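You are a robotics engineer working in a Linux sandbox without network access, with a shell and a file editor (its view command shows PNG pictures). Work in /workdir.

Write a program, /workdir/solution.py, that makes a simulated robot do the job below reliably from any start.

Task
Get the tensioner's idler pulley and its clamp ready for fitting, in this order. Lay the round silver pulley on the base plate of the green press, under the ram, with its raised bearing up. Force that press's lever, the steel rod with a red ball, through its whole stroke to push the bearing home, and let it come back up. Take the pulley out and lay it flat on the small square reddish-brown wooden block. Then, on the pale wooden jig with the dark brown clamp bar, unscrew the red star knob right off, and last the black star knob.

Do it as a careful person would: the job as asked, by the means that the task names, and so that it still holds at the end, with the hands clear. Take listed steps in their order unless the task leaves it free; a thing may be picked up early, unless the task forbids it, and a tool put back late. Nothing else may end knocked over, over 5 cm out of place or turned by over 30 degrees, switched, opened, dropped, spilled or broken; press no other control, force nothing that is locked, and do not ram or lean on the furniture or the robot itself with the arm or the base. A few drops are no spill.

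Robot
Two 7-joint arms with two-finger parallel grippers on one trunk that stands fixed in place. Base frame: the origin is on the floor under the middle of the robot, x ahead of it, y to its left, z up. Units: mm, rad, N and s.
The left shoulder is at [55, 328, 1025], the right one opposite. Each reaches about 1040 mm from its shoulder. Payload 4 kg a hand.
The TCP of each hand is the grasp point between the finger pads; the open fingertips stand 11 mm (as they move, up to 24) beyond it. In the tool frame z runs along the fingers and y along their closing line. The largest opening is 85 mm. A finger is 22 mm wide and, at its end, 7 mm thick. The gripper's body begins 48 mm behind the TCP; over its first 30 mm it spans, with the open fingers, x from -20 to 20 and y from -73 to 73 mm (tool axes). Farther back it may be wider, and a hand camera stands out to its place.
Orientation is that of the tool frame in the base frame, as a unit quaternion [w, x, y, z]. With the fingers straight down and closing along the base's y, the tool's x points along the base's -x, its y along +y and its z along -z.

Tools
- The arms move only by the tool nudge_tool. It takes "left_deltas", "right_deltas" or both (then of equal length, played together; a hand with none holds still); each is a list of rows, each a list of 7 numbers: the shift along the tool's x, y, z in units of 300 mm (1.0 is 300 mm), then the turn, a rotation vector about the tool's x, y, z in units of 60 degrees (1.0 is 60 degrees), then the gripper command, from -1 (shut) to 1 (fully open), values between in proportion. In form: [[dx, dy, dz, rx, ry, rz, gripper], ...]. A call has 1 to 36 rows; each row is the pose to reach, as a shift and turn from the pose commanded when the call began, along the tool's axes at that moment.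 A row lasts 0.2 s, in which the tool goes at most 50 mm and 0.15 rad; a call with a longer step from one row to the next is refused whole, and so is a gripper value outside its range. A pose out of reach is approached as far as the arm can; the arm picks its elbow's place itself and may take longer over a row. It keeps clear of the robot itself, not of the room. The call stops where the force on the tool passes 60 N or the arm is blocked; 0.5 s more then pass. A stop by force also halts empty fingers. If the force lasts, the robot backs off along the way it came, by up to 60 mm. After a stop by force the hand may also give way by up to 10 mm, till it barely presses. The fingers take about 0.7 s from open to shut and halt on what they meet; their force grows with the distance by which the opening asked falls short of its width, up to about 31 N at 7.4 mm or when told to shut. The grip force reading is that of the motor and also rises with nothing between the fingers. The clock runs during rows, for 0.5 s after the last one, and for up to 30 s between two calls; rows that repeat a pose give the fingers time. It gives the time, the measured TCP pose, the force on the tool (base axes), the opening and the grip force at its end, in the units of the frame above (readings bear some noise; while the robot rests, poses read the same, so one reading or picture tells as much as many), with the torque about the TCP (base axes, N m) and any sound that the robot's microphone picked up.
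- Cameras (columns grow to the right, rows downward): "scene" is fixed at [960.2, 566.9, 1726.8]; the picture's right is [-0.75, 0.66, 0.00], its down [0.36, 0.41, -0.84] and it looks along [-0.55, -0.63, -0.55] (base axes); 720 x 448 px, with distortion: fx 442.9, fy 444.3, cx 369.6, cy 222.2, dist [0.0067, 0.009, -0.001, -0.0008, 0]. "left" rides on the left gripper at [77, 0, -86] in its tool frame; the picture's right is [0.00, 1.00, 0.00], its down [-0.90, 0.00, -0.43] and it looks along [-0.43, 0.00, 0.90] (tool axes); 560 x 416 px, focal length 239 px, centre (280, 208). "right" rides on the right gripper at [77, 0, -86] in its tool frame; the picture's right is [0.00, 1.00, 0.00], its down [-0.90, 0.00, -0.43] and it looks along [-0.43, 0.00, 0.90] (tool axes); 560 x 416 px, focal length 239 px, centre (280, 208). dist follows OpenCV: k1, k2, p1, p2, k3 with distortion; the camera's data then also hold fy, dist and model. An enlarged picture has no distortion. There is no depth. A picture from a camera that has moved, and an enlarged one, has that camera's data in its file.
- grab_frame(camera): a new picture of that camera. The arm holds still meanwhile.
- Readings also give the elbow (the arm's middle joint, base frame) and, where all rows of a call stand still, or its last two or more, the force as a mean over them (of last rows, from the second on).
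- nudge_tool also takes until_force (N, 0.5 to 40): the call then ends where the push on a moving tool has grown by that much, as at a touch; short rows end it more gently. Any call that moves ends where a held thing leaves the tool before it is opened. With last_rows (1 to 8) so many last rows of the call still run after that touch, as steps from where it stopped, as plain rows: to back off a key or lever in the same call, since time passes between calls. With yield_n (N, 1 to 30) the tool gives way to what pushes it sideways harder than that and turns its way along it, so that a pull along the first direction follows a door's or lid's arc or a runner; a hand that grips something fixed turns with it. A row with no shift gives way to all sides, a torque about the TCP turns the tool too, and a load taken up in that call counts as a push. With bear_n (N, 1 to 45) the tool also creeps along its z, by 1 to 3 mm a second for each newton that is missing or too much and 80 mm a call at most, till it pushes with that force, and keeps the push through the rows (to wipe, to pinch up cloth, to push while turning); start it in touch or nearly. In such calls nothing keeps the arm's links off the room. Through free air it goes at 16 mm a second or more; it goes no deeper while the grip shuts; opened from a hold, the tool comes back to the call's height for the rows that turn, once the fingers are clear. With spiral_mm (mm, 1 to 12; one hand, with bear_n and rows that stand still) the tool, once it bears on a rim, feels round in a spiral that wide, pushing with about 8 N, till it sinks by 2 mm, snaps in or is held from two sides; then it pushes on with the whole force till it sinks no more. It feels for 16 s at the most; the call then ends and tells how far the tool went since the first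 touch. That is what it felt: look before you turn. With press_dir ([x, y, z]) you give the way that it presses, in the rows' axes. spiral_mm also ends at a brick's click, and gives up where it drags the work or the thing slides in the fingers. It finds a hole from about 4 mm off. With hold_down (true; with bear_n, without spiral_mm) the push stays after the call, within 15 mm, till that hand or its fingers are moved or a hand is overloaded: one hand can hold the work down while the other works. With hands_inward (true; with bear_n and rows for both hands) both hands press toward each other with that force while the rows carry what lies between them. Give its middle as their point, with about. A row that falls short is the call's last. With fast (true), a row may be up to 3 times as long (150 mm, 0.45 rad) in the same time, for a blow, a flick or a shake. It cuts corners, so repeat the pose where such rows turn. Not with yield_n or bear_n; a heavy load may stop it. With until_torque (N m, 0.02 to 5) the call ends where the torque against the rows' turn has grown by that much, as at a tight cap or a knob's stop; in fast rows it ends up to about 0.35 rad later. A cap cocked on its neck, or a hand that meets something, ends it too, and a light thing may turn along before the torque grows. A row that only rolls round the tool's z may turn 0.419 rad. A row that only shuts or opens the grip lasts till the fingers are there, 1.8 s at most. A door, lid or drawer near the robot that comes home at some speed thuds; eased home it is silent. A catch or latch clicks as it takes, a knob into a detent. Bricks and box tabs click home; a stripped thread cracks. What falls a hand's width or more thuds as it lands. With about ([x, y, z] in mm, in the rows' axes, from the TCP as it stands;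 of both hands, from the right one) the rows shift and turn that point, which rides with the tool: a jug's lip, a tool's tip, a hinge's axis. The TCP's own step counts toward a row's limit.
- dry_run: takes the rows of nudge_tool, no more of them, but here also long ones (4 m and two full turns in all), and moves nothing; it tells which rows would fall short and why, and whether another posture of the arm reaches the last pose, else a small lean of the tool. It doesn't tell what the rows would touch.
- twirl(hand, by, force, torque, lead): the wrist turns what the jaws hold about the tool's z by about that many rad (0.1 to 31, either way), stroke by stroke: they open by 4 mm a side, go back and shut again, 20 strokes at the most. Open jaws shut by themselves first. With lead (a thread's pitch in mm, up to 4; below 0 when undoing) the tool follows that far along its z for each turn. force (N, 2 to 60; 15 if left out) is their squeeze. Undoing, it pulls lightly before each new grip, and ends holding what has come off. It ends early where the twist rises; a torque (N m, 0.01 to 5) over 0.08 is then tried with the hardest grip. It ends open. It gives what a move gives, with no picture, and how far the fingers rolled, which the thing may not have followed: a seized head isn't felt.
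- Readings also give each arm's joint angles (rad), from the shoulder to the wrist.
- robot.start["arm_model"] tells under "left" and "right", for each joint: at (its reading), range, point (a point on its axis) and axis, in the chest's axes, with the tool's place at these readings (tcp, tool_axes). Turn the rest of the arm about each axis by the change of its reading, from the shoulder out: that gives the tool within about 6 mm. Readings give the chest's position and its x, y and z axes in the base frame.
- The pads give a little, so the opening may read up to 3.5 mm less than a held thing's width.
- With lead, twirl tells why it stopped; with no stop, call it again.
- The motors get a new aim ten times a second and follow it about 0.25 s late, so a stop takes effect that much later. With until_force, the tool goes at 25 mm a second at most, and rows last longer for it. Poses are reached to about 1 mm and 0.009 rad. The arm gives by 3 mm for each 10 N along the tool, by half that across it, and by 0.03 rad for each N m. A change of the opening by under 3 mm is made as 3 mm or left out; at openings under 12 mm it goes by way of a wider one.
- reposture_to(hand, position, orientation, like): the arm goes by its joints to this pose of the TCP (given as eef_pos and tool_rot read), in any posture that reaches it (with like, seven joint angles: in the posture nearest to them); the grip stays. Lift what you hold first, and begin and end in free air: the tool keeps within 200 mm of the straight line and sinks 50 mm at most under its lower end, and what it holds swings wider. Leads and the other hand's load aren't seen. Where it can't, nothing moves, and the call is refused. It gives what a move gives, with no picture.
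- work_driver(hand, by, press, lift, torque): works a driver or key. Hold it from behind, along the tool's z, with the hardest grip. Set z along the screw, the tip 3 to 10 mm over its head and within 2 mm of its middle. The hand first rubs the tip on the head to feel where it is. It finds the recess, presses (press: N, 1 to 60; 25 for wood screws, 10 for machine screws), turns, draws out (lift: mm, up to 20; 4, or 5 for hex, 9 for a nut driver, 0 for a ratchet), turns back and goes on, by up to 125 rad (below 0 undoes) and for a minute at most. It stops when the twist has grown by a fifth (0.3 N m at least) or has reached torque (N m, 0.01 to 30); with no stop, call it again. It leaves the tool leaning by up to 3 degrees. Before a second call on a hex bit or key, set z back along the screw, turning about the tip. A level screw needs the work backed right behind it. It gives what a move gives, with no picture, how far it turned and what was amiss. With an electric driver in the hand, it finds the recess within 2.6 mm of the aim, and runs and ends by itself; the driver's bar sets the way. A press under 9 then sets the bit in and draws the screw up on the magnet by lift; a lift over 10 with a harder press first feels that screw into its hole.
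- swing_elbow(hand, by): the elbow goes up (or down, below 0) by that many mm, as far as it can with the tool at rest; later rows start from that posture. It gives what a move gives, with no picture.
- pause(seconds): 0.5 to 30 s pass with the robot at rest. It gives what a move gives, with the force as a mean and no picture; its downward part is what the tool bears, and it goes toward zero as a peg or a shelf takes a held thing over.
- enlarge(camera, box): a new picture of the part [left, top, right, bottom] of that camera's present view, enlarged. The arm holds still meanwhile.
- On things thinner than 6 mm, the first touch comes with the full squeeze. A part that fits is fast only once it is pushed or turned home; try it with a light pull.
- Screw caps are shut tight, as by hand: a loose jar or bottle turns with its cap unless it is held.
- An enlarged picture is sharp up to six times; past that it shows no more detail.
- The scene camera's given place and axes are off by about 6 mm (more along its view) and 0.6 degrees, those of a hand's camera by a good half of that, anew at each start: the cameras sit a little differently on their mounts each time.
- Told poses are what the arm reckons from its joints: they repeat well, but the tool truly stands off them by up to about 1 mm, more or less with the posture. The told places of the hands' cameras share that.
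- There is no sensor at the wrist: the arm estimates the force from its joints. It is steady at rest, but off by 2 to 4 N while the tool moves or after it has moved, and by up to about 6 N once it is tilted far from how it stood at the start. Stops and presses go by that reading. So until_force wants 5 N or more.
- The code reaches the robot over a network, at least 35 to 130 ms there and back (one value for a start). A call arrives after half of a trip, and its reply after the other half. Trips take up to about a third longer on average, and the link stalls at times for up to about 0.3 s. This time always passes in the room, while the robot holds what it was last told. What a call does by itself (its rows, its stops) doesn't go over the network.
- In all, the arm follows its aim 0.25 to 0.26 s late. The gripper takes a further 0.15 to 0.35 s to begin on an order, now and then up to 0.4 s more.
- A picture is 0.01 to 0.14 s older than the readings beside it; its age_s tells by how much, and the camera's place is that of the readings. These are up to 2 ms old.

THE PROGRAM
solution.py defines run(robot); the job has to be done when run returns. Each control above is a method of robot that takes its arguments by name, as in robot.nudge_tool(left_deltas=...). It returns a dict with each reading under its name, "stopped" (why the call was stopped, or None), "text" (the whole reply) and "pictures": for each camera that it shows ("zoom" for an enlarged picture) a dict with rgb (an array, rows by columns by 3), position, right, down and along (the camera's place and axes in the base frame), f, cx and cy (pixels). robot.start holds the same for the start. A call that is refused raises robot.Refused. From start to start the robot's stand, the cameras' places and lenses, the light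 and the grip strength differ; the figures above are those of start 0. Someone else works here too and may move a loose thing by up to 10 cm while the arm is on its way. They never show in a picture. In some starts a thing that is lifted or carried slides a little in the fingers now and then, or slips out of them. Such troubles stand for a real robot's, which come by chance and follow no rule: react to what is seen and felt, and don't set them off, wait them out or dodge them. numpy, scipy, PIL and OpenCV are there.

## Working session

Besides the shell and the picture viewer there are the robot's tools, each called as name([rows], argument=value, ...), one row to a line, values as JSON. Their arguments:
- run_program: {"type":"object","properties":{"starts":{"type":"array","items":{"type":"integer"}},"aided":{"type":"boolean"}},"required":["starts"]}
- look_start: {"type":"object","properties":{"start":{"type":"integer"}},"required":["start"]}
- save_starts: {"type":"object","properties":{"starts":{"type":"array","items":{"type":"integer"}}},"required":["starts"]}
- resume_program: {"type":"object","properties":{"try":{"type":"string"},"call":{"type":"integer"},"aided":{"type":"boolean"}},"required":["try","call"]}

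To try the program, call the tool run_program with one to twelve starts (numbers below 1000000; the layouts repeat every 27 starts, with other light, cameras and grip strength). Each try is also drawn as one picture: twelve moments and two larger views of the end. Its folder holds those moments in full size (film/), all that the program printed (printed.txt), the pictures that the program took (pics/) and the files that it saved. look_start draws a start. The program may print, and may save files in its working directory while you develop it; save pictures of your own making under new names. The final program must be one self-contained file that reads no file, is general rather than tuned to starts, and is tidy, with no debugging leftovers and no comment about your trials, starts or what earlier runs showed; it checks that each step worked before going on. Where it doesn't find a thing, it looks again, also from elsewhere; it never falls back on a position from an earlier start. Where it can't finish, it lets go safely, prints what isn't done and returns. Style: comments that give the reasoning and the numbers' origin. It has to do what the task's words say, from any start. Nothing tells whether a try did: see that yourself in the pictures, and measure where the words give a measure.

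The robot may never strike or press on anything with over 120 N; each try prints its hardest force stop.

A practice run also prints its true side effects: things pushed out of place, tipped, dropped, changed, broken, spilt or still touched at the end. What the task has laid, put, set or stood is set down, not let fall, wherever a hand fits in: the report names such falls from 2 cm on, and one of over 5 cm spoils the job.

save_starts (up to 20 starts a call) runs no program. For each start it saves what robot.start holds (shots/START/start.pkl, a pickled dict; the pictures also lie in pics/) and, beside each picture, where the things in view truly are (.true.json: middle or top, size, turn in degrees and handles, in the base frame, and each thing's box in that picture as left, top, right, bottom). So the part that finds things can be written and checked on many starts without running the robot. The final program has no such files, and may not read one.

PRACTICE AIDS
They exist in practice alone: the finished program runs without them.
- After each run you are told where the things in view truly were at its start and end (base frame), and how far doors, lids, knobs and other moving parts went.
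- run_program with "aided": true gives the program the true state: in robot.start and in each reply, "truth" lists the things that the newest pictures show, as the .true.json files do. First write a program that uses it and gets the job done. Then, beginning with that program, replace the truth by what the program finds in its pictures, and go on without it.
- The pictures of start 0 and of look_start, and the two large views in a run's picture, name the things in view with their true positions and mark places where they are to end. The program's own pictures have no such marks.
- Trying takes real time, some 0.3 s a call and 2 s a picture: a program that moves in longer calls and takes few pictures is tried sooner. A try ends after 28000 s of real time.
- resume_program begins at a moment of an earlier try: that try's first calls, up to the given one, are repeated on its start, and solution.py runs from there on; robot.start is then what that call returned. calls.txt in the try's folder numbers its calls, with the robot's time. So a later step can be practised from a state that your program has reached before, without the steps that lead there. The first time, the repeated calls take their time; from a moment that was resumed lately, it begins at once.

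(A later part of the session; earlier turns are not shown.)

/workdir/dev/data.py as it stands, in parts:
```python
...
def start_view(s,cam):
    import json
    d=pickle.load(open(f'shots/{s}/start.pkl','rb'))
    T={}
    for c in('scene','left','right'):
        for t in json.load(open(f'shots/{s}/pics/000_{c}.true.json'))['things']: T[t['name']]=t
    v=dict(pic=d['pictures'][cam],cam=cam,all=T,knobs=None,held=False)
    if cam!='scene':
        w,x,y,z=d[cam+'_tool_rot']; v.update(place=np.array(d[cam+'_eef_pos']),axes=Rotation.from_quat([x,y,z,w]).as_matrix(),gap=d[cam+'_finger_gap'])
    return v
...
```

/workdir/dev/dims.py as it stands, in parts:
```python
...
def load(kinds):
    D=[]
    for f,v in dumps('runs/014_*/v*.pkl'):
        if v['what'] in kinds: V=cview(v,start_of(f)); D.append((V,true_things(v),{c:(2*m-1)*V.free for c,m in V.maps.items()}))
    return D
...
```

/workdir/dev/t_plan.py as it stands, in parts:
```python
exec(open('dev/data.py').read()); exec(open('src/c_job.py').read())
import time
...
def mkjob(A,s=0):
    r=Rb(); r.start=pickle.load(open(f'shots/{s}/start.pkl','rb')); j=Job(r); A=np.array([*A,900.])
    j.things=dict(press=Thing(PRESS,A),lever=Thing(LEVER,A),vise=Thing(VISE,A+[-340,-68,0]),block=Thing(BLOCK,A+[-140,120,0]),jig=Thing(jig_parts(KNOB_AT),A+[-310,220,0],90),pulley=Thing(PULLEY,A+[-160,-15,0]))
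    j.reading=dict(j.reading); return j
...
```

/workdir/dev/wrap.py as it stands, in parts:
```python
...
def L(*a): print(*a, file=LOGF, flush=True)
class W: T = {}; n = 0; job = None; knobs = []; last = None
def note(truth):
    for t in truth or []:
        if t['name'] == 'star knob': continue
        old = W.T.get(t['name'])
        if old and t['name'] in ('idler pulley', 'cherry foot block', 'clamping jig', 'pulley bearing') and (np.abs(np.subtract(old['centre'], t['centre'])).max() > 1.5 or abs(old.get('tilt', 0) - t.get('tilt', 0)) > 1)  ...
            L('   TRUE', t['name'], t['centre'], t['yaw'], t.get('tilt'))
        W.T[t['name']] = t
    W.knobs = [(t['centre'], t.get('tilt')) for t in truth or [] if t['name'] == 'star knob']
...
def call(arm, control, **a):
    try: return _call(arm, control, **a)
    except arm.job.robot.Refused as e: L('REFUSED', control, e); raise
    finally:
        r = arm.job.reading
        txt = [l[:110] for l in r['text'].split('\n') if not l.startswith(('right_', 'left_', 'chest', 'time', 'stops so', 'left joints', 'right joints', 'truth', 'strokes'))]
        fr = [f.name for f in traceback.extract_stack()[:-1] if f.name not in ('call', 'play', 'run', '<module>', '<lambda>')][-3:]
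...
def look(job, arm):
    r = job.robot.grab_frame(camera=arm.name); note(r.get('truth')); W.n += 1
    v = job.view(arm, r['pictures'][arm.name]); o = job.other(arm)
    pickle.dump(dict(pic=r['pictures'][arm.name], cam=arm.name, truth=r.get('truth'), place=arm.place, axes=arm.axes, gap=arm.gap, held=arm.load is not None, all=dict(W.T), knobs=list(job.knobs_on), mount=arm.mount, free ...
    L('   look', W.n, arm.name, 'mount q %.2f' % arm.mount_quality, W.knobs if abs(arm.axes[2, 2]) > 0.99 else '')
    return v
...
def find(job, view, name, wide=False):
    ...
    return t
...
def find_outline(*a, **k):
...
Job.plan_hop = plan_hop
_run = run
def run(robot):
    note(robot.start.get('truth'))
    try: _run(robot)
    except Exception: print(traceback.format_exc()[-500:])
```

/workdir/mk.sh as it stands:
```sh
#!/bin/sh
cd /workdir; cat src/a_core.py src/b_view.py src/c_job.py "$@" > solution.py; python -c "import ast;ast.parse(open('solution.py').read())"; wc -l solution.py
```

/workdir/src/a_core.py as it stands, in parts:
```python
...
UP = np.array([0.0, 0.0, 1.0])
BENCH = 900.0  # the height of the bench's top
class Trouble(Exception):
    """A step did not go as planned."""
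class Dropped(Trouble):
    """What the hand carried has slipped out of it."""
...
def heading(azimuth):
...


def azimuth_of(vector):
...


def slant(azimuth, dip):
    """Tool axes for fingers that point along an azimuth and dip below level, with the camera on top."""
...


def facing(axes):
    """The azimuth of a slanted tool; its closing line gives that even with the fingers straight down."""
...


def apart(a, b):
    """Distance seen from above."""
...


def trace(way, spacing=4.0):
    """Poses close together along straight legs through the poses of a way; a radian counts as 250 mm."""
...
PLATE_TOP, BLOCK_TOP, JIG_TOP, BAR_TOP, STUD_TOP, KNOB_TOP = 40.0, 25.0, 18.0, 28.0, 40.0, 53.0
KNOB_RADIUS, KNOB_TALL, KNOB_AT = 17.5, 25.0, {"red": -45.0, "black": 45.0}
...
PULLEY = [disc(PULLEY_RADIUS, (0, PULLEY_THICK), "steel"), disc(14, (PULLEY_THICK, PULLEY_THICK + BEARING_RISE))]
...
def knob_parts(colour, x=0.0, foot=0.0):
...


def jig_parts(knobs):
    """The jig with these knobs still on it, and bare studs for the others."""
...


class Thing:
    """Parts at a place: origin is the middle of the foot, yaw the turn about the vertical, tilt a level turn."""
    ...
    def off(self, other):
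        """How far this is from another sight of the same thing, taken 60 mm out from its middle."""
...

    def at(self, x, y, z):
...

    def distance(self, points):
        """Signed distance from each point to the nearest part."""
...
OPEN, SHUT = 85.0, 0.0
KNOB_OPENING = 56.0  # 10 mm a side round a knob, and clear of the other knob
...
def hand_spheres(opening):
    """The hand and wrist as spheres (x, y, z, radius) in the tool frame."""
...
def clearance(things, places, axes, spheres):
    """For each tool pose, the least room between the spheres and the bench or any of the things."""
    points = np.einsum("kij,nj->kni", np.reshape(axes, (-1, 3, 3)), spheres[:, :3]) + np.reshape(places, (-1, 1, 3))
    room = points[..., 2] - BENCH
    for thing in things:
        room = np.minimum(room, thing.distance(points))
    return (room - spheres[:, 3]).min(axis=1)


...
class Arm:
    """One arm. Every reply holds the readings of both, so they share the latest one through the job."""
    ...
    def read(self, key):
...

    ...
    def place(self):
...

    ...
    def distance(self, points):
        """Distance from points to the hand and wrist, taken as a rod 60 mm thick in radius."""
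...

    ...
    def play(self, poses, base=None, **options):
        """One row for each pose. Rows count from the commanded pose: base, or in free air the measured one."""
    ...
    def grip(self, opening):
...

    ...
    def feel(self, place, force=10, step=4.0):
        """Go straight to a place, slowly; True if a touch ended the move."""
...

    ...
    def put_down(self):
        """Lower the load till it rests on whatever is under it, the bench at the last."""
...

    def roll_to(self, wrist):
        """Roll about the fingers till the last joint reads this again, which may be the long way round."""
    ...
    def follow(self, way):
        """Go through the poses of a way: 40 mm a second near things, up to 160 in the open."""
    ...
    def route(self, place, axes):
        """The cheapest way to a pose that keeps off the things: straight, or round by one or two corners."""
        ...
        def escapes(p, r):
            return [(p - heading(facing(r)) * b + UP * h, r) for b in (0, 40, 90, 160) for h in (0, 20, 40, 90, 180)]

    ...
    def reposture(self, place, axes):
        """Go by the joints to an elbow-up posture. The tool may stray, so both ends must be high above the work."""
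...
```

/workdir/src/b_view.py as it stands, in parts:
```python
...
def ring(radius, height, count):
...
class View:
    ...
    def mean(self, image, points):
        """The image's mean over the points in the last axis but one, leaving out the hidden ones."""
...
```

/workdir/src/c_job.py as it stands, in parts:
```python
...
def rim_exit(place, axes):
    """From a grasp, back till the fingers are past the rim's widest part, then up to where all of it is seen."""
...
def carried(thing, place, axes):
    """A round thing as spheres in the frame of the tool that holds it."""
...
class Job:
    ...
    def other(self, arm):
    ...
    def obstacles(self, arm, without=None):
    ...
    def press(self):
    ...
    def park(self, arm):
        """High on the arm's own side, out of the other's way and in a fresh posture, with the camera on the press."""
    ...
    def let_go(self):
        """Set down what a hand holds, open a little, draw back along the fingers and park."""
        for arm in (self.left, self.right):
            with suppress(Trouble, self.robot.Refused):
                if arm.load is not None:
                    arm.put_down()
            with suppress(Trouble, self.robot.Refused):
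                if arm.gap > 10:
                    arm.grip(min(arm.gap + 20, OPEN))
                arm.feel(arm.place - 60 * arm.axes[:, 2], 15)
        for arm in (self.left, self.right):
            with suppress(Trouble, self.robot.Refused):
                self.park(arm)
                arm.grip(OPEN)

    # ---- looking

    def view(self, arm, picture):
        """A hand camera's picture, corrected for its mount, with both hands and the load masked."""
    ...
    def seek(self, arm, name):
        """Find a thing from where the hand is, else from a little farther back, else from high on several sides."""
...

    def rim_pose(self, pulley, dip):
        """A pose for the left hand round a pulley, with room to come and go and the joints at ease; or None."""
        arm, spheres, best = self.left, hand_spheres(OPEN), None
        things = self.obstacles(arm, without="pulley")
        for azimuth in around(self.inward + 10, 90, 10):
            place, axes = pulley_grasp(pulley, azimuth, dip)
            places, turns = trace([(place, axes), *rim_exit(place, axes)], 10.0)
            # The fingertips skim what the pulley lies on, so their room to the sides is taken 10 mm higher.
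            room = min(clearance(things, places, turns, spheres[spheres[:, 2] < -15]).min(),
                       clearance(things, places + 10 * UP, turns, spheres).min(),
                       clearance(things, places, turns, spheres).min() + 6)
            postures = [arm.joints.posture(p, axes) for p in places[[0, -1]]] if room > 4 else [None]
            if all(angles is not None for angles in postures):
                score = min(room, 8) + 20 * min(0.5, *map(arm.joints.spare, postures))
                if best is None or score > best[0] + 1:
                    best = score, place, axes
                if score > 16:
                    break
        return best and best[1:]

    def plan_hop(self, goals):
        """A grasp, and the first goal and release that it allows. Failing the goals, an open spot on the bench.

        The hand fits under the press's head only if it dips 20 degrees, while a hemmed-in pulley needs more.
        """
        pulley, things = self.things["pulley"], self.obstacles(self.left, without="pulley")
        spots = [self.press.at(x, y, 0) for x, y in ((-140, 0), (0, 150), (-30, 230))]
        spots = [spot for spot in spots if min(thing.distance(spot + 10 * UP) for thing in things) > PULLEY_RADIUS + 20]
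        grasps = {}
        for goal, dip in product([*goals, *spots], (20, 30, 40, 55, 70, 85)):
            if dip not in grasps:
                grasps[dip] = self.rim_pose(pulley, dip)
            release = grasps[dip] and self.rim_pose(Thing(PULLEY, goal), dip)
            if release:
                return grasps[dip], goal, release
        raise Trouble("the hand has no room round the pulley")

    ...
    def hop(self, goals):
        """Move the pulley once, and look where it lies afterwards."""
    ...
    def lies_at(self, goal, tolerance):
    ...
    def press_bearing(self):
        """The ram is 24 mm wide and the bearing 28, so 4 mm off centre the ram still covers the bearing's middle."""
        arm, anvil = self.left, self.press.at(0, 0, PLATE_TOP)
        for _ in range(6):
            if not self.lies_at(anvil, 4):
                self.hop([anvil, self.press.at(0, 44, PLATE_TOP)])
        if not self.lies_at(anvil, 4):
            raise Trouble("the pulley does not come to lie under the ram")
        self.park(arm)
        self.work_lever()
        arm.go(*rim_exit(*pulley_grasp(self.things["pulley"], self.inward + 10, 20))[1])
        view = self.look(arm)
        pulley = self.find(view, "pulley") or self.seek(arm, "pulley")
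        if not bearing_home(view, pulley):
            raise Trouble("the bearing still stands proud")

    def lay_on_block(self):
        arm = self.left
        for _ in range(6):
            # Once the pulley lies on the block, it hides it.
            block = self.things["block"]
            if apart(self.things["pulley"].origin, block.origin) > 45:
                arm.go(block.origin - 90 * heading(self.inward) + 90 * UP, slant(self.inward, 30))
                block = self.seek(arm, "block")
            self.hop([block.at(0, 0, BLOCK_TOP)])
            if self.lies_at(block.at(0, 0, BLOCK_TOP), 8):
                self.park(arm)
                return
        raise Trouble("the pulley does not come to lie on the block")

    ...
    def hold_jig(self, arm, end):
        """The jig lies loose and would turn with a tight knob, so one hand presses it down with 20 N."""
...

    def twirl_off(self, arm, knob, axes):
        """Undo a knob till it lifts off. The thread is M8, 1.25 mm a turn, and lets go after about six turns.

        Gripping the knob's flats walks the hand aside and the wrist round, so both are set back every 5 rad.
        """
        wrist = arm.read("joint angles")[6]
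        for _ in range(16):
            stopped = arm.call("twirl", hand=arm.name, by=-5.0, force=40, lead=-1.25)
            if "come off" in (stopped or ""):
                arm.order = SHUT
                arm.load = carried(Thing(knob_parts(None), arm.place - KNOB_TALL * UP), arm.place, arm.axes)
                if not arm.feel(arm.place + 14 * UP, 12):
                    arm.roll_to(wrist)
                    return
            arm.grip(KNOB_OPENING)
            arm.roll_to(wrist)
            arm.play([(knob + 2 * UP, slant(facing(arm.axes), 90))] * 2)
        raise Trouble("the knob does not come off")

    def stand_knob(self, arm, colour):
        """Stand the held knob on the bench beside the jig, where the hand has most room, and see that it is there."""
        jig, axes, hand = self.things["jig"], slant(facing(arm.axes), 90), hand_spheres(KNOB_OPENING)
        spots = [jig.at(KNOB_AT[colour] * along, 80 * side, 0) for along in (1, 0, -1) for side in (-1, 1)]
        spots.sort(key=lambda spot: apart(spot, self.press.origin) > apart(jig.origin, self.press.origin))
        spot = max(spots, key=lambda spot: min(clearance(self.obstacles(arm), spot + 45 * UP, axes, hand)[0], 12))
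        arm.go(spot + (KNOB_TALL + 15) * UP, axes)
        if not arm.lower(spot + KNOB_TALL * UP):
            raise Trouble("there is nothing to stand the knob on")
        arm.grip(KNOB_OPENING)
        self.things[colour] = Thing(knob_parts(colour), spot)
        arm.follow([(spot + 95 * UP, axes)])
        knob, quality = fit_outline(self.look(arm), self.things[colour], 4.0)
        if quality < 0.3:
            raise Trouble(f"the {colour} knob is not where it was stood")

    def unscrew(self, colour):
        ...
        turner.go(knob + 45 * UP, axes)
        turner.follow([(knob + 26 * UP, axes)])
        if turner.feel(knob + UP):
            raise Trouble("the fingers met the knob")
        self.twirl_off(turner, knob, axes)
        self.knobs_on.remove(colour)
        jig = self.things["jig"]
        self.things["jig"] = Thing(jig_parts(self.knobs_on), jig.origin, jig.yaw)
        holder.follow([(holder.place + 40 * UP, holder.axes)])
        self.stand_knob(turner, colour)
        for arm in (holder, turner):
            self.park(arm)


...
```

View /workdir/runs/016_start1/film.png

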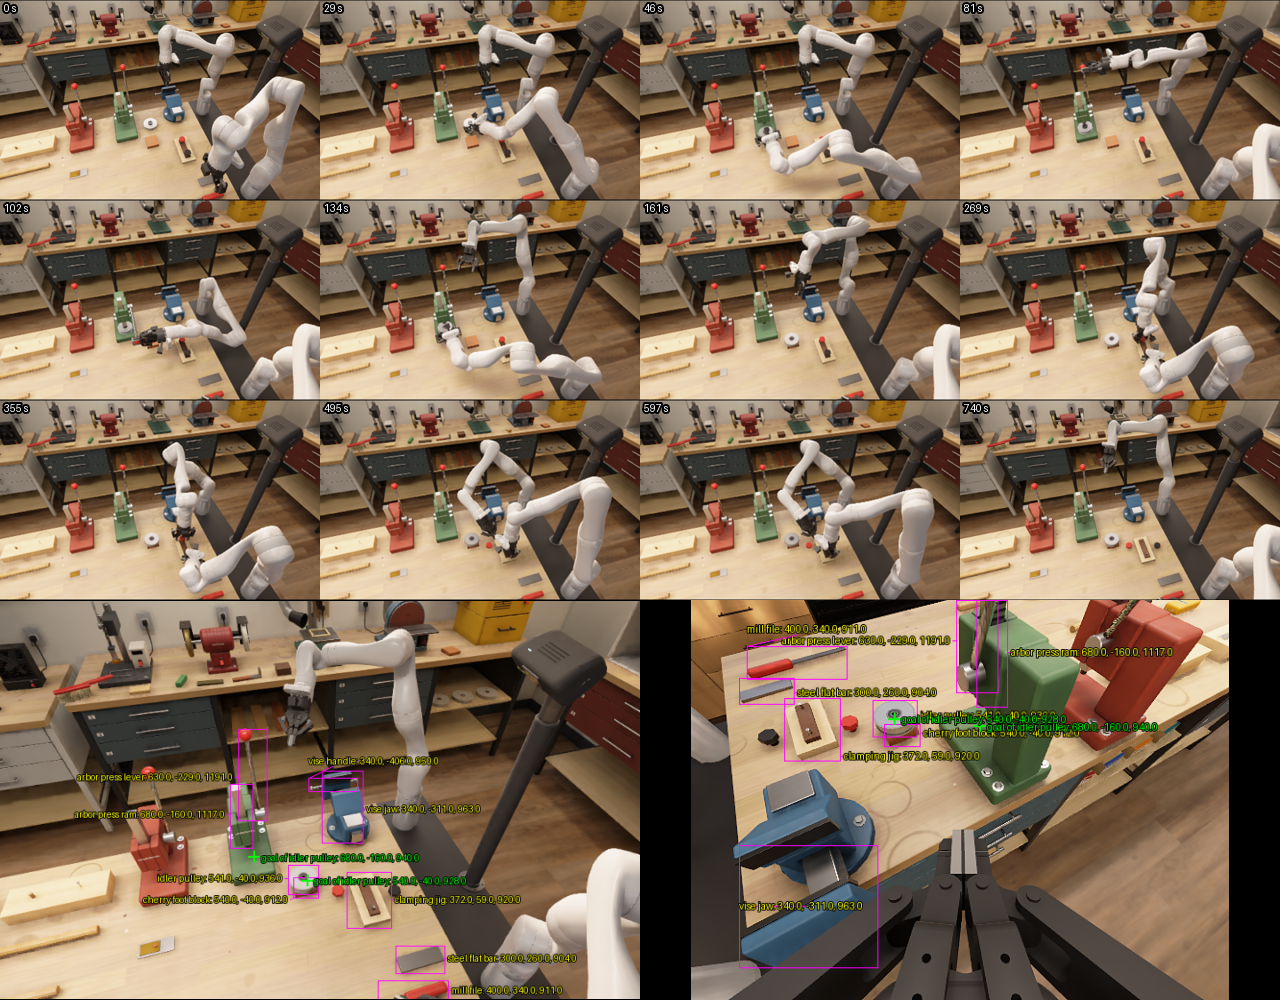

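```bash
cd /workdir && python - <<'EOF'
s=open('src/c_job.py').read()
s=s.replace("jig.at(KNOB_AT[colour] * along, 80 * side, 0)","jig.at(KNOB_AT[colour] * along, 90 * side, 0)").replace("spot + 45 * UP, axes, hand)[0], 12))","spot + 33 * UP, axes, hand)[0], 10))")
s=s.replace('''        holder.follow([(holder.place + 40 * UP, holder.axes)])
        self.stand_knob(turner, colour)
        for arm in (holder, turner):
            self.park(arm)
''','''        holder.follow([(holder.place + 40 * UP, holder.axes)])
        self.park(holder)
        self.stand_knob(turner, colour)
        self.park(turner)
''')
open('src/c_job.py','w').write(s)
EOF
cat > dev/t_plan2.py <<'EOF'
exec(open('dev/t_plan.py').read().split("if __name__")[0])
A=[(730,-10),(680,-160),(780,-60),(730,-60)][int(sys.argv[1])]
j=mkjob(A); anvil=j.press.at(0,0,40); front=j.press.at(0,44,40); P0=j.things['pulley'].origin.copy(); out=[]; tmax=0
j.reading['left_eef_pos']=[A[0]-195,A[1]+50,960]; ax=slant(-60,30); x,y,z,w=Rotation.from_matrix(ax).as_quat(); j.reading['left_tool_rot']=[w,x,y,z]
for dy in range(100,-101,-20):
    row=''
    for dx in range(-100,101,20):
        p=P0+[dx,dy,0]; room=min(t.distance(p+10*UP) for n,t in j.things.items() if n!='pulley')
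        if np.hypot(dx,dy)>105 or room<41: row+='    .   '; continue
        j.things['pulley']=Thing(PULLEY,p); t0=time.time()
        try:
            g,goal,r=j.plan_hop([anvil,front]); k='A' if apart(goal,anvil)<1 else 'F' if apart(goal,front)<1 else 's'
            row+='%4d/%d%s'%(round(facing(g[1])),round(np.degrees(np.arcsin(-g[1][2,2]))),k)
        except Trouble: row+='  XX%2d  '%room
        tmax=max(tmax,time.time()-t0)
    out.append('%4d '%dy+row)
print(A,'tmax %.1f'%tmax); print('\n'.join(out))
EOF
(python dev/t_plan2.py 0 > /tmp/o0 2>&1 & python dev/t_plan2.py 1 > /tmp/o1 2>&1; wait); cat /tmp/o0 /tmp/o1
```

```text
(730, -10) tmax 0.7
 100     .       .       .       .       .       .       .       .       .       .       .   
  80     .       .    240/40F    .       .       .       .       .       .       .       .   
  60     .    -90/40F 250/40F 250/40F    .       .       .       .       .       .       .   
  40     .    260/30F -90/30F -90/40F -90/40F -90/40F -80/40F -60/40F    .       .       .   
  20     .    -90/30F -80/30F -80/30F -70/30F -80/40F -80/40F -60/40F    .       .       .   
   0     .       .    -90/30F -80/30F -70/30F -60/30F -50/30F -40/30F    .       .       .   
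 -20     .       .    260/40F -80/30F -70/30F -60/30F -60/30F -50/30F    .       .       .   
 -40     .       .    230/30F -80/30F -80/30F -70/30F -60/30F -50/30F    .       .       .   
 -60     .       .    230/30F -80/30F -80/30F -70/30F -70/30F -60/30F    .       .       .   
 -80     .       .    230/30F -80/30F -80/30F -80/30F -80/30F -60/30F    .       .       .   
-100     .       .       .       .    -80/30F -80/30F -80/30F    .       .       .       .   
(680, -160) tmax 0.8
 100     .       .       .       .       .       .       .       .       .       .       .   
  80     .       .    240/40F    .       .       .       .       .       .       .       .   
  60     .    -90/40F 250/40F 250/40F    .       .       .       .       .       .       .   
  40     .    260/30F -90/30F -90/40F -90/40F -90/40F -80/40F -60/40F    .       .       .   
  20     .    -90/30F -80/30F -80/30F -70/30F -80/40F -80/40F -60/40F    .       .       .   
   0     .       .    -90/30F -80/30F -70/30F -60/30F -50/30F -40/30F    .       .       .   
 -20     .       .    220/30F -80/30F -70/30F -60/30F -60/30F -50/30F    .       .       .   
 -40     .       .    230/30F -80/30F -80/30F -70/30F -60/30F -50/30F    .       .       .   
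 -60     .       .    230/30F -80/30F -80/30F -70/30F -70/30F -50/30F    .       .       .   
 -80     .       .    230/30F -80/30F -80/30F -80/30F -80/30F -50/30F    .       .       .   
-100     .       .       .       .    -80/30F -80/30F -80/30F    .       .       .       .   
```

```bash
cd /workdir && cat > dev/t_plan3.py <<'EOF'
exec(open('dev/t_plan.py').read().split("if __name__")[0])
A=(730,-10)
j=mkjob(A); anvil=j.press.at(0,0,40); front=j.press.at(0,44,40); P0=j.things['pulley'].origin.copy(); top=j.things['block'].at(0,0,25)
def put(arm,p,ax,gap=85):
    x,y,z,w=Rotation.from_matrix(ax).as_quat(); j.reading[arm.name+'_eef_pos']=list(p); j.reading[arm.name+'_tool_rot']=[w,x,y,z]; j.reading[arm.name+'_finger_gap']=gap
def trial(pul,goals):
    j.things['pulley']=pul; j.left.load=None; put(j.left,j.press.at(-25,130,100),slant(-80,20))
    try:
        g,goal,r=j.plan_hop(goals); k='G' if apart(goal,goals[0])<1 else 'F' if apart(goal,front)<1 else 's'
        txt='%d/%d%s'%(round(facing(g[1])),round(np.degrees(np.arcsin(-g[1][2,2]))),k)
    except Trouble: return 'NOPLAN'
    try: j.left.route(*rim_exit(*g)[1])
    except Trouble: return txt+' NOWAY1'
    j.left.load=carried(j.things.pop('pulley'),*g); put(j.left,g[0]+10*UP,g[1],77)
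    try: way=j.left.route(r[0]+10*UP,r[1])
    except Trouble: return txt+' NOWAY2'
    pl,ax=trace([(g[0]+10*UP,g[1]),*way],10); low=(np.einsum('kij,nj->kni',ax,j.left.load[:,:3])+pl[:,None])[...,2]-j.left.load[:,3]
    return txt+' h%d l%d'%(low.min(1).max()-900,np.linalg.norm(np.diff(pl,axis=0),axis=1).sum())
if sys.argv[1]=='0':
    for d in((0,0),(-60,80),(-80,60),(-40,60),(0,40),(40,40),(-60,-20),(-60,-80),(40,-80),(0,-100),(40,0)): print(d,trial(Thing(PULLEY,P0+[*d,0]),[anvil,front]),end=' | ')
    print()
    for d in((0,0),(-5,30),(-30,50),(-110,60),(-60,115),(-110,30),(0,115)): print(d,trial(Thing(PULLEY,j.press.at(*d,40 if abs(d[0])<50 and d[1]<70 else 0)),[top]),end=' | ')
else:
    def lean(edge,out,h,t):
        t=np.radians(t); o=heading(out); low=np.array([*edge[:2],900])+o*h/np.tan(t)
        return Thing(PULLEY,low+40*(-o*np.cos(t)+UP*np.sin(t)),tilt=(t*heading(out+90))[:2])
    B=j.things['block']
    for name,edge,out,h in(('plateL0',j.press.at(-63.5,0,0),180,40),('plateL45',j.press.at(-63.5,45,0),180,40),('plateF',j.press.at(-30,70,0),90,40),('blk+x',B.at(35,0,0),0,25),('blk-y',B.at(0,-35,0),-90,25),('blk+y',B.at(0,35,0),90,25),('blk-x',B.at(-35,0,0),180,25)):
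        print(name,[(t,trial(lean(edge,out,h,t),[anvil,front] if 'L' in name else [top])) for t in((32,42,55) if h==40 else (20,30,42))])
EOF
(python dev/t_plan3.py 0 > /tmp/o0 2>&1 & python dev/t_plan3.py 1 > /tmp/o1 2>&1; wait); cat /tmp/o0; echo; cat /tmp/o1
```

```text
(0, 0) -60/30F h50 l210 | (-60, 80) 240/40F h50 l261 | (-80, 60) -90/40F h50 l280 | (-40, 60) 250/40F h50 l240 | (0, 40) -90/40F h50 l201 | (40, 40) -60/40F h50 l197 | (-60, -20) 260/40F h50 l303 | (-60, -80) 230/30F h50 l283 | (40, -80) -60/30F h50 l274 | (0, -100) -80/30F h50 l287 | (40, 0) -40/30F h50 l173 | 
(0, 0) -80/20G h55 l204 | (-5, 30) -80/20G h50 l210 | (-30, 50) -80/20G h50 l187 | (-110, 60) -50/40G h35 l71 | (-60, 115) NOPLAN | (-110, 30) 10/55G h50 l155 | (0, 115) -80/30G h35 l293 | 
plateL0 [(32, '-78/28F h54 l169'), (42, '-90/37s h30 l69'), (55, '-26/19s h14 l62')]
plateL45 [(32, '-67/36s h14 l60'), (42, '-52/25s h30 l86'), (55, '-26/31s h30 l94')]
plateF [(32, '-45/17G h34 l129'), (42, '-67/16G h35 l214'), (55, '-84/15G h35 l239')]
blk+x [(20, '-79/22G h34 l92'), (30, '-56/32G h35 l73'), (42, '-52/35G h35 l67')]
blk-y [(20, '-81/40G h34 l78'), (30, '-81/49G h35 l73'), (42, '-83/61G h34 l67')]
blk+y [(20, '-62/22G h35 l115'), (30, '-44/18G h35 l129'), (42, '-67/16G h35 l49')]
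blk-x [(20, '238/29G h34 l92'), (30, '226/37G h35 l73'), (42, '232/35G h35 l67')]
```

```bash
cd /workdir && python - <<'EOF'
s=open('src/a_core.py').read()
s=s.replace("for h in (0, 20, 40, 90, 180)","for h in (0, 15, 40, 90, 180)")
open('src/a_core.py','w').write(s)
s=open('src/c_job.py').read()
def rep(a,b):
    global s
    assert s.count(a)==1,(s.count(a),a); s=s.replace(a,b)
rep("def rim_pose(self, pulley, dip):","def rim_pose(self, pulley, dip, needed):")
rep("if room > 4 else [None]","if room > needed else [None]")
rep('''        The hand fits under the press's head only if it dips 20 degrees, while a hemmed-in pulley needs more.
''','''        The hand fits under the press's head only if it dips 20 degrees, while a hemmed-in pulley needs more.
        It wants 4 mm of room, but a pulley wedged in a corner is taken with none.
''')
rep('''        grasps = {}
        for goal, dip in product([*goals, *spots], (20, 30, 40, 55, 70, 85)):
            if dip not in grasps:
                grasps[dip] = self.rim_pose(pulley, dip)
            release = grasps[dip] and self.rim_pose(Thing(PULLEY, goal), dip)
            if release:
                return grasps[dip], goal, release
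''','''        for needed in (4, -1):
            grasps = {dip: self.rim_pose(pulley, dip, needed) for dip in (20, 30, 40, 55, 70, 85)}
            for goal, (dip, grasp) in product([*goals, *spots], grasps.items()):
                release = grasp and self.rim_pose(Thing(PULLEY, goal), dip, 4)
                if release:
                    return grasp, goal, release
''')
rep('''            if not self.lies_at(anvil, 4):
                self.hop([anvil, self.press.at(0, 44, PLATE_TOP)])
        if not self.lies_at(anvil, 4):
''','''            self.hop([anvil, self.press.at(0, 44, PLATE_TOP)])
            if self.lies_at(anvil, 4):
                break
        else:
''')
rep('''            # Once the pulley lies on the block, it hides it.
            block = self.things["block"]
            if apart(self.things["pulley"].origin, block.origin) > 45:
''','''            # The block is looked at only while the pulley covers none of it.
            block = self.things["block"]
            if apart(self.things["pulley"].origin, block.origin) > 80:
''')
rep('''                arm.grip(OPEN)

    # ---- looking''','''                arm.grip(OPEN)
        if "pulley" in self.things:
            self.find(self.look(self.left), "pulley")

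    # ---- looking''')
a=s.index("    def twirl_off("); b=s.index("def run(robot)")
s=s[:a]+'''    def straddle_knob(self, arm, colour, axes):
        """Look down on the jig, then lower the open fingers round a knob; the place of its top."""
        arm.grip(OPEN)
        knob = self.things["jig"].at(KNOB_AT[colour], 0, KNOB_TOP)
        for _ in range(3):
            arm.go(knob + 45 * UP, axes)
            expected, knob = knob, self.seek(arm, "jig").at(KNOB_AT[colour], 0, KNOB_TOP)
            if apart(knob, expected) < 10:
                break
        arm.go(knob + 45 * UP, axes)
        arm.grip(KNOB_OPENING)
        arm.follow([(knob + 26 * UP, axes)])
        if arm.feel(knob + UP):
            raise Trouble(f"the fingers came down on the {colour} knob")
        return knob

    def twirl_off(self, arm, knob):
        """Undo a knob till it lifts off. The thread is M8, 1.25 mm a turn, and lets go after about six turns.

        Gripping the knob's flats walks the hand aside and the wrist round, so both are set back every 5 rad.
        """
        wrist = arm.read("joint angles")[6]
        for _ in range(16):
            stopped = arm.call("twirl", hand=arm.name, by=-5.0, force=40, lead=-1.25)
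            if arm.gap < 1.4 * KNOB_RADIUS:
                raise Dropped("the knob is no longer between the fingers")
            if "come off" in (stopped or ""):
                arm.order = SHUT
                arm.load = carried(Thing(knob_parts(None), arm.place - KNOB_TALL * UP), arm.place, arm.axes)
                if not arm.feel(arm.place + 14 * UP, 12):
                    return
            arm.grip(KNOB_OPENING)
            arm.roll_to(wrist)
            arm.play([(knob + 2 * UP, slant(facing(arm.axes), 90))] * 2)
        raise Trouble("the knob does not come off")

    def stand_knob(self, arm, colour):
        """Stand the held knob on the bench beside the jig; by choice toward the press, away from the bench's edge."""
        jig, axes, hand = self.things["jig"], slant(facing(arm.axes), 90), hand_spheres(KNOB_OPENING)
        spots = [jig.at(KNOB_AT[colour] * along, 90 * side, 0) for along in (1, 0, -1) for side in (-1, 1)]
        spots.sort(key=lambda spot: spot[0] < jig.origin[0])
        spot = max(spots, key=lambda spot: min(clearance(self.obstacles(arm), spot + 33 * UP, axes, hand)[0], 10))
        arm.go(spot + (KNOB_TALL + 15) * UP, axes)
        arm.put_down()
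        self.things[colour] = Thing(knob_parts(colour), spot)

    def note_knobs(self, knobs_on):
        jig, self.knobs_on = self.things["jig"], knobs_on
        self.things["jig"] = Thing(jig_parts(knobs_on), jig.origin, jig.yaw)

    def unscrew(self, colour):
        """The hand on the knob's side turns it from above; the other holds the jig's far end."""
        if colour not in self.knobs_on:
            return
        jig, others = self.things["jig"], [other for other in self.knobs_on if other != colour]
        knob = jig.at(KNOB_AT[colour], 0, KNOB_TOP)
        turner = self.left if knob[1] > jig.origin[1] else self.right
        # The wrist is at mid-range when the hand faces away from the shoulder; a stroke spans about 100 degrees.
        holder, azimuth = self.other(turner), azimuth_of(knob - turner.joints.points[1]) - 50
        turner.reposture(np.array([450.0, knob[1] + 260 * turner.side, BENCH + 240]), slant(azimuth, 75))
        self.hold_jig(holder, -np.sign(KNOB_AT[colour]))
        knob = self.straddle_knob(turner, colour, slant(azimuth, 90))
        wrist = turner.read("joint angles")[6]
        with suppress(Dropped):
            self.twirl_off(turner, knob)
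            self.note_knobs(others)
            turner.roll_to(wrist)
            self.stand_knob(turner, colour)
        turner.grip(KNOB_OPENING)
        turner.follow([(np.r_[turner.place[:2], knob[2] + 60], turner.axes)])
        turner.roll_to(wrist)
        holder.follow([(holder.place + 40 * UP, holder.axes)])
        self.park(holder)
        # A knob that slipped may sit on its stud again, or lie where the next hand wants to go.
        turner.go(knob + 60 * UP, slant(azimuth, 90))
        view = self.look(turner)
        if view.mean(view.maps[colour], knob + ring(10, 4, 16)) > 0.6:
            self.note_knobs([colour, *others])
            raise Trouble(f"the {colour} knob is still on its stud")
        self.note_knobs(others)
        seen, quality = find_outline(view, knob_parts(colour), knob, 150, [0])
        if quality > 0.4:
            self.things[colour] = seen
        self.park(turner)


'''+s[b:]
rep('''    def twirl_off(self, arm, knob):''','''    def twirl_off(self, arm, knob, wrist):''')
rep('''        wrist = arm.read("joint angles")[6]
        for _ in range(16):''','''        for _ in range(16):''')
rep("self.twirl_off(turner, knob)","self.twirl_off(turner, knob, wrist)")
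open('src/c_job.py','w').write(s)
import pickle
open('/tmp/keys','w').write(repr({round(pickle.load(open(f'shots/{k}/start.pkl','rb'))['pictures']['scene']['position'][0],1):k for k in range(40)}))
w=open('dev/wrap.py').read()
w=w.replace("_run = run\n",'''_lower = Arm.lower
def lower(arm, place):
    if arm.load is not None and arm.gap > 60:
        note(arm.job.robot.grab_frame(camera='left').get('truth')); t = W.T['idler pulley']; L('   HELD', np.array(t['centre']) - arm.place, t.get('tilt'))
    return _lower(arm, place)
Arm.lower = lower
_run = run
''')
open('dev/wrap.py','w').write(w)
EOF
cat > dev/drop.py <<EOF

KEYS = $(cat /tmp/keys)
EOF
cat >> dev/drop.py <<'EOF'
# staged drops: start -> (which carry, place in the press frame of the pulley's foot)
PLAN = {2: (1, (-78, 30, 50)), 5: (3, (-80, 75, 50)), 7: (3, (-98, 120, 35)), 9: (1, (-20, 84, 50)), 10: 'stud', 12: 'bar'}
_go = Arm.go; W.carry = 0; W.done = False
def fake(arm):
    load = arm.load; arm.grip(min(arm.gap + 15, OPEN)); W.done = True; L('STAGED DROP'); raise Dropped('staged')
def go(arm, place, axes):
    if arm.load is not None and not W.done:
        if arm.gap > 60 and isinstance(W.plan, tuple):
            W.carry += 1
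            if W.carry == W.plan[0]:
                _go(arm, arm.job.press.at(*W.plan[1]) + 18 * UP, axes); fake(arm)
        elif W.plan == 'stud': _go(arm, np.r_[arm.job.things['jig'].at(-45, 0, 0)[:2], arm.place[2] - 6], arm.axes); fake(arm)
        elif W.plan == 'bar': _go(arm, arm.place + [22, 0, 0], arm.axes); fake(arm)
    return _go(arm, place, axes)
Arm.go = go
_run2 = run
def run(robot):
    W.plan = PLAN.get(KEYS.get(round(robot.start['pictures']['scene']['position'][0], 1)))
    if isinstance(W.plan, tuple): Job.unscrew = lambda *a: None
    elif W.plan: Job.press_bearing = Job.lay_on_block = lambda job: job.park(job.left)
    _run2(robot)
EOF
./mk.sh dev/wrap.py dev/drop.py; python dev/t_plan3.py 0 | tail -1
```

```text
1330 solution.py
(0, 0) -80/20G h50 l199 | (-5, 30) -80/20G h50 l177 | (-30, 50) -80/20G h50 l145 | (-110, 60) -50/40G h35 l71 | (-60, 115) -20/40G h35 l95 | (-110, 30) 10/55G h50 l155 | (0, 115) -80/30G h50 l194 | 
```

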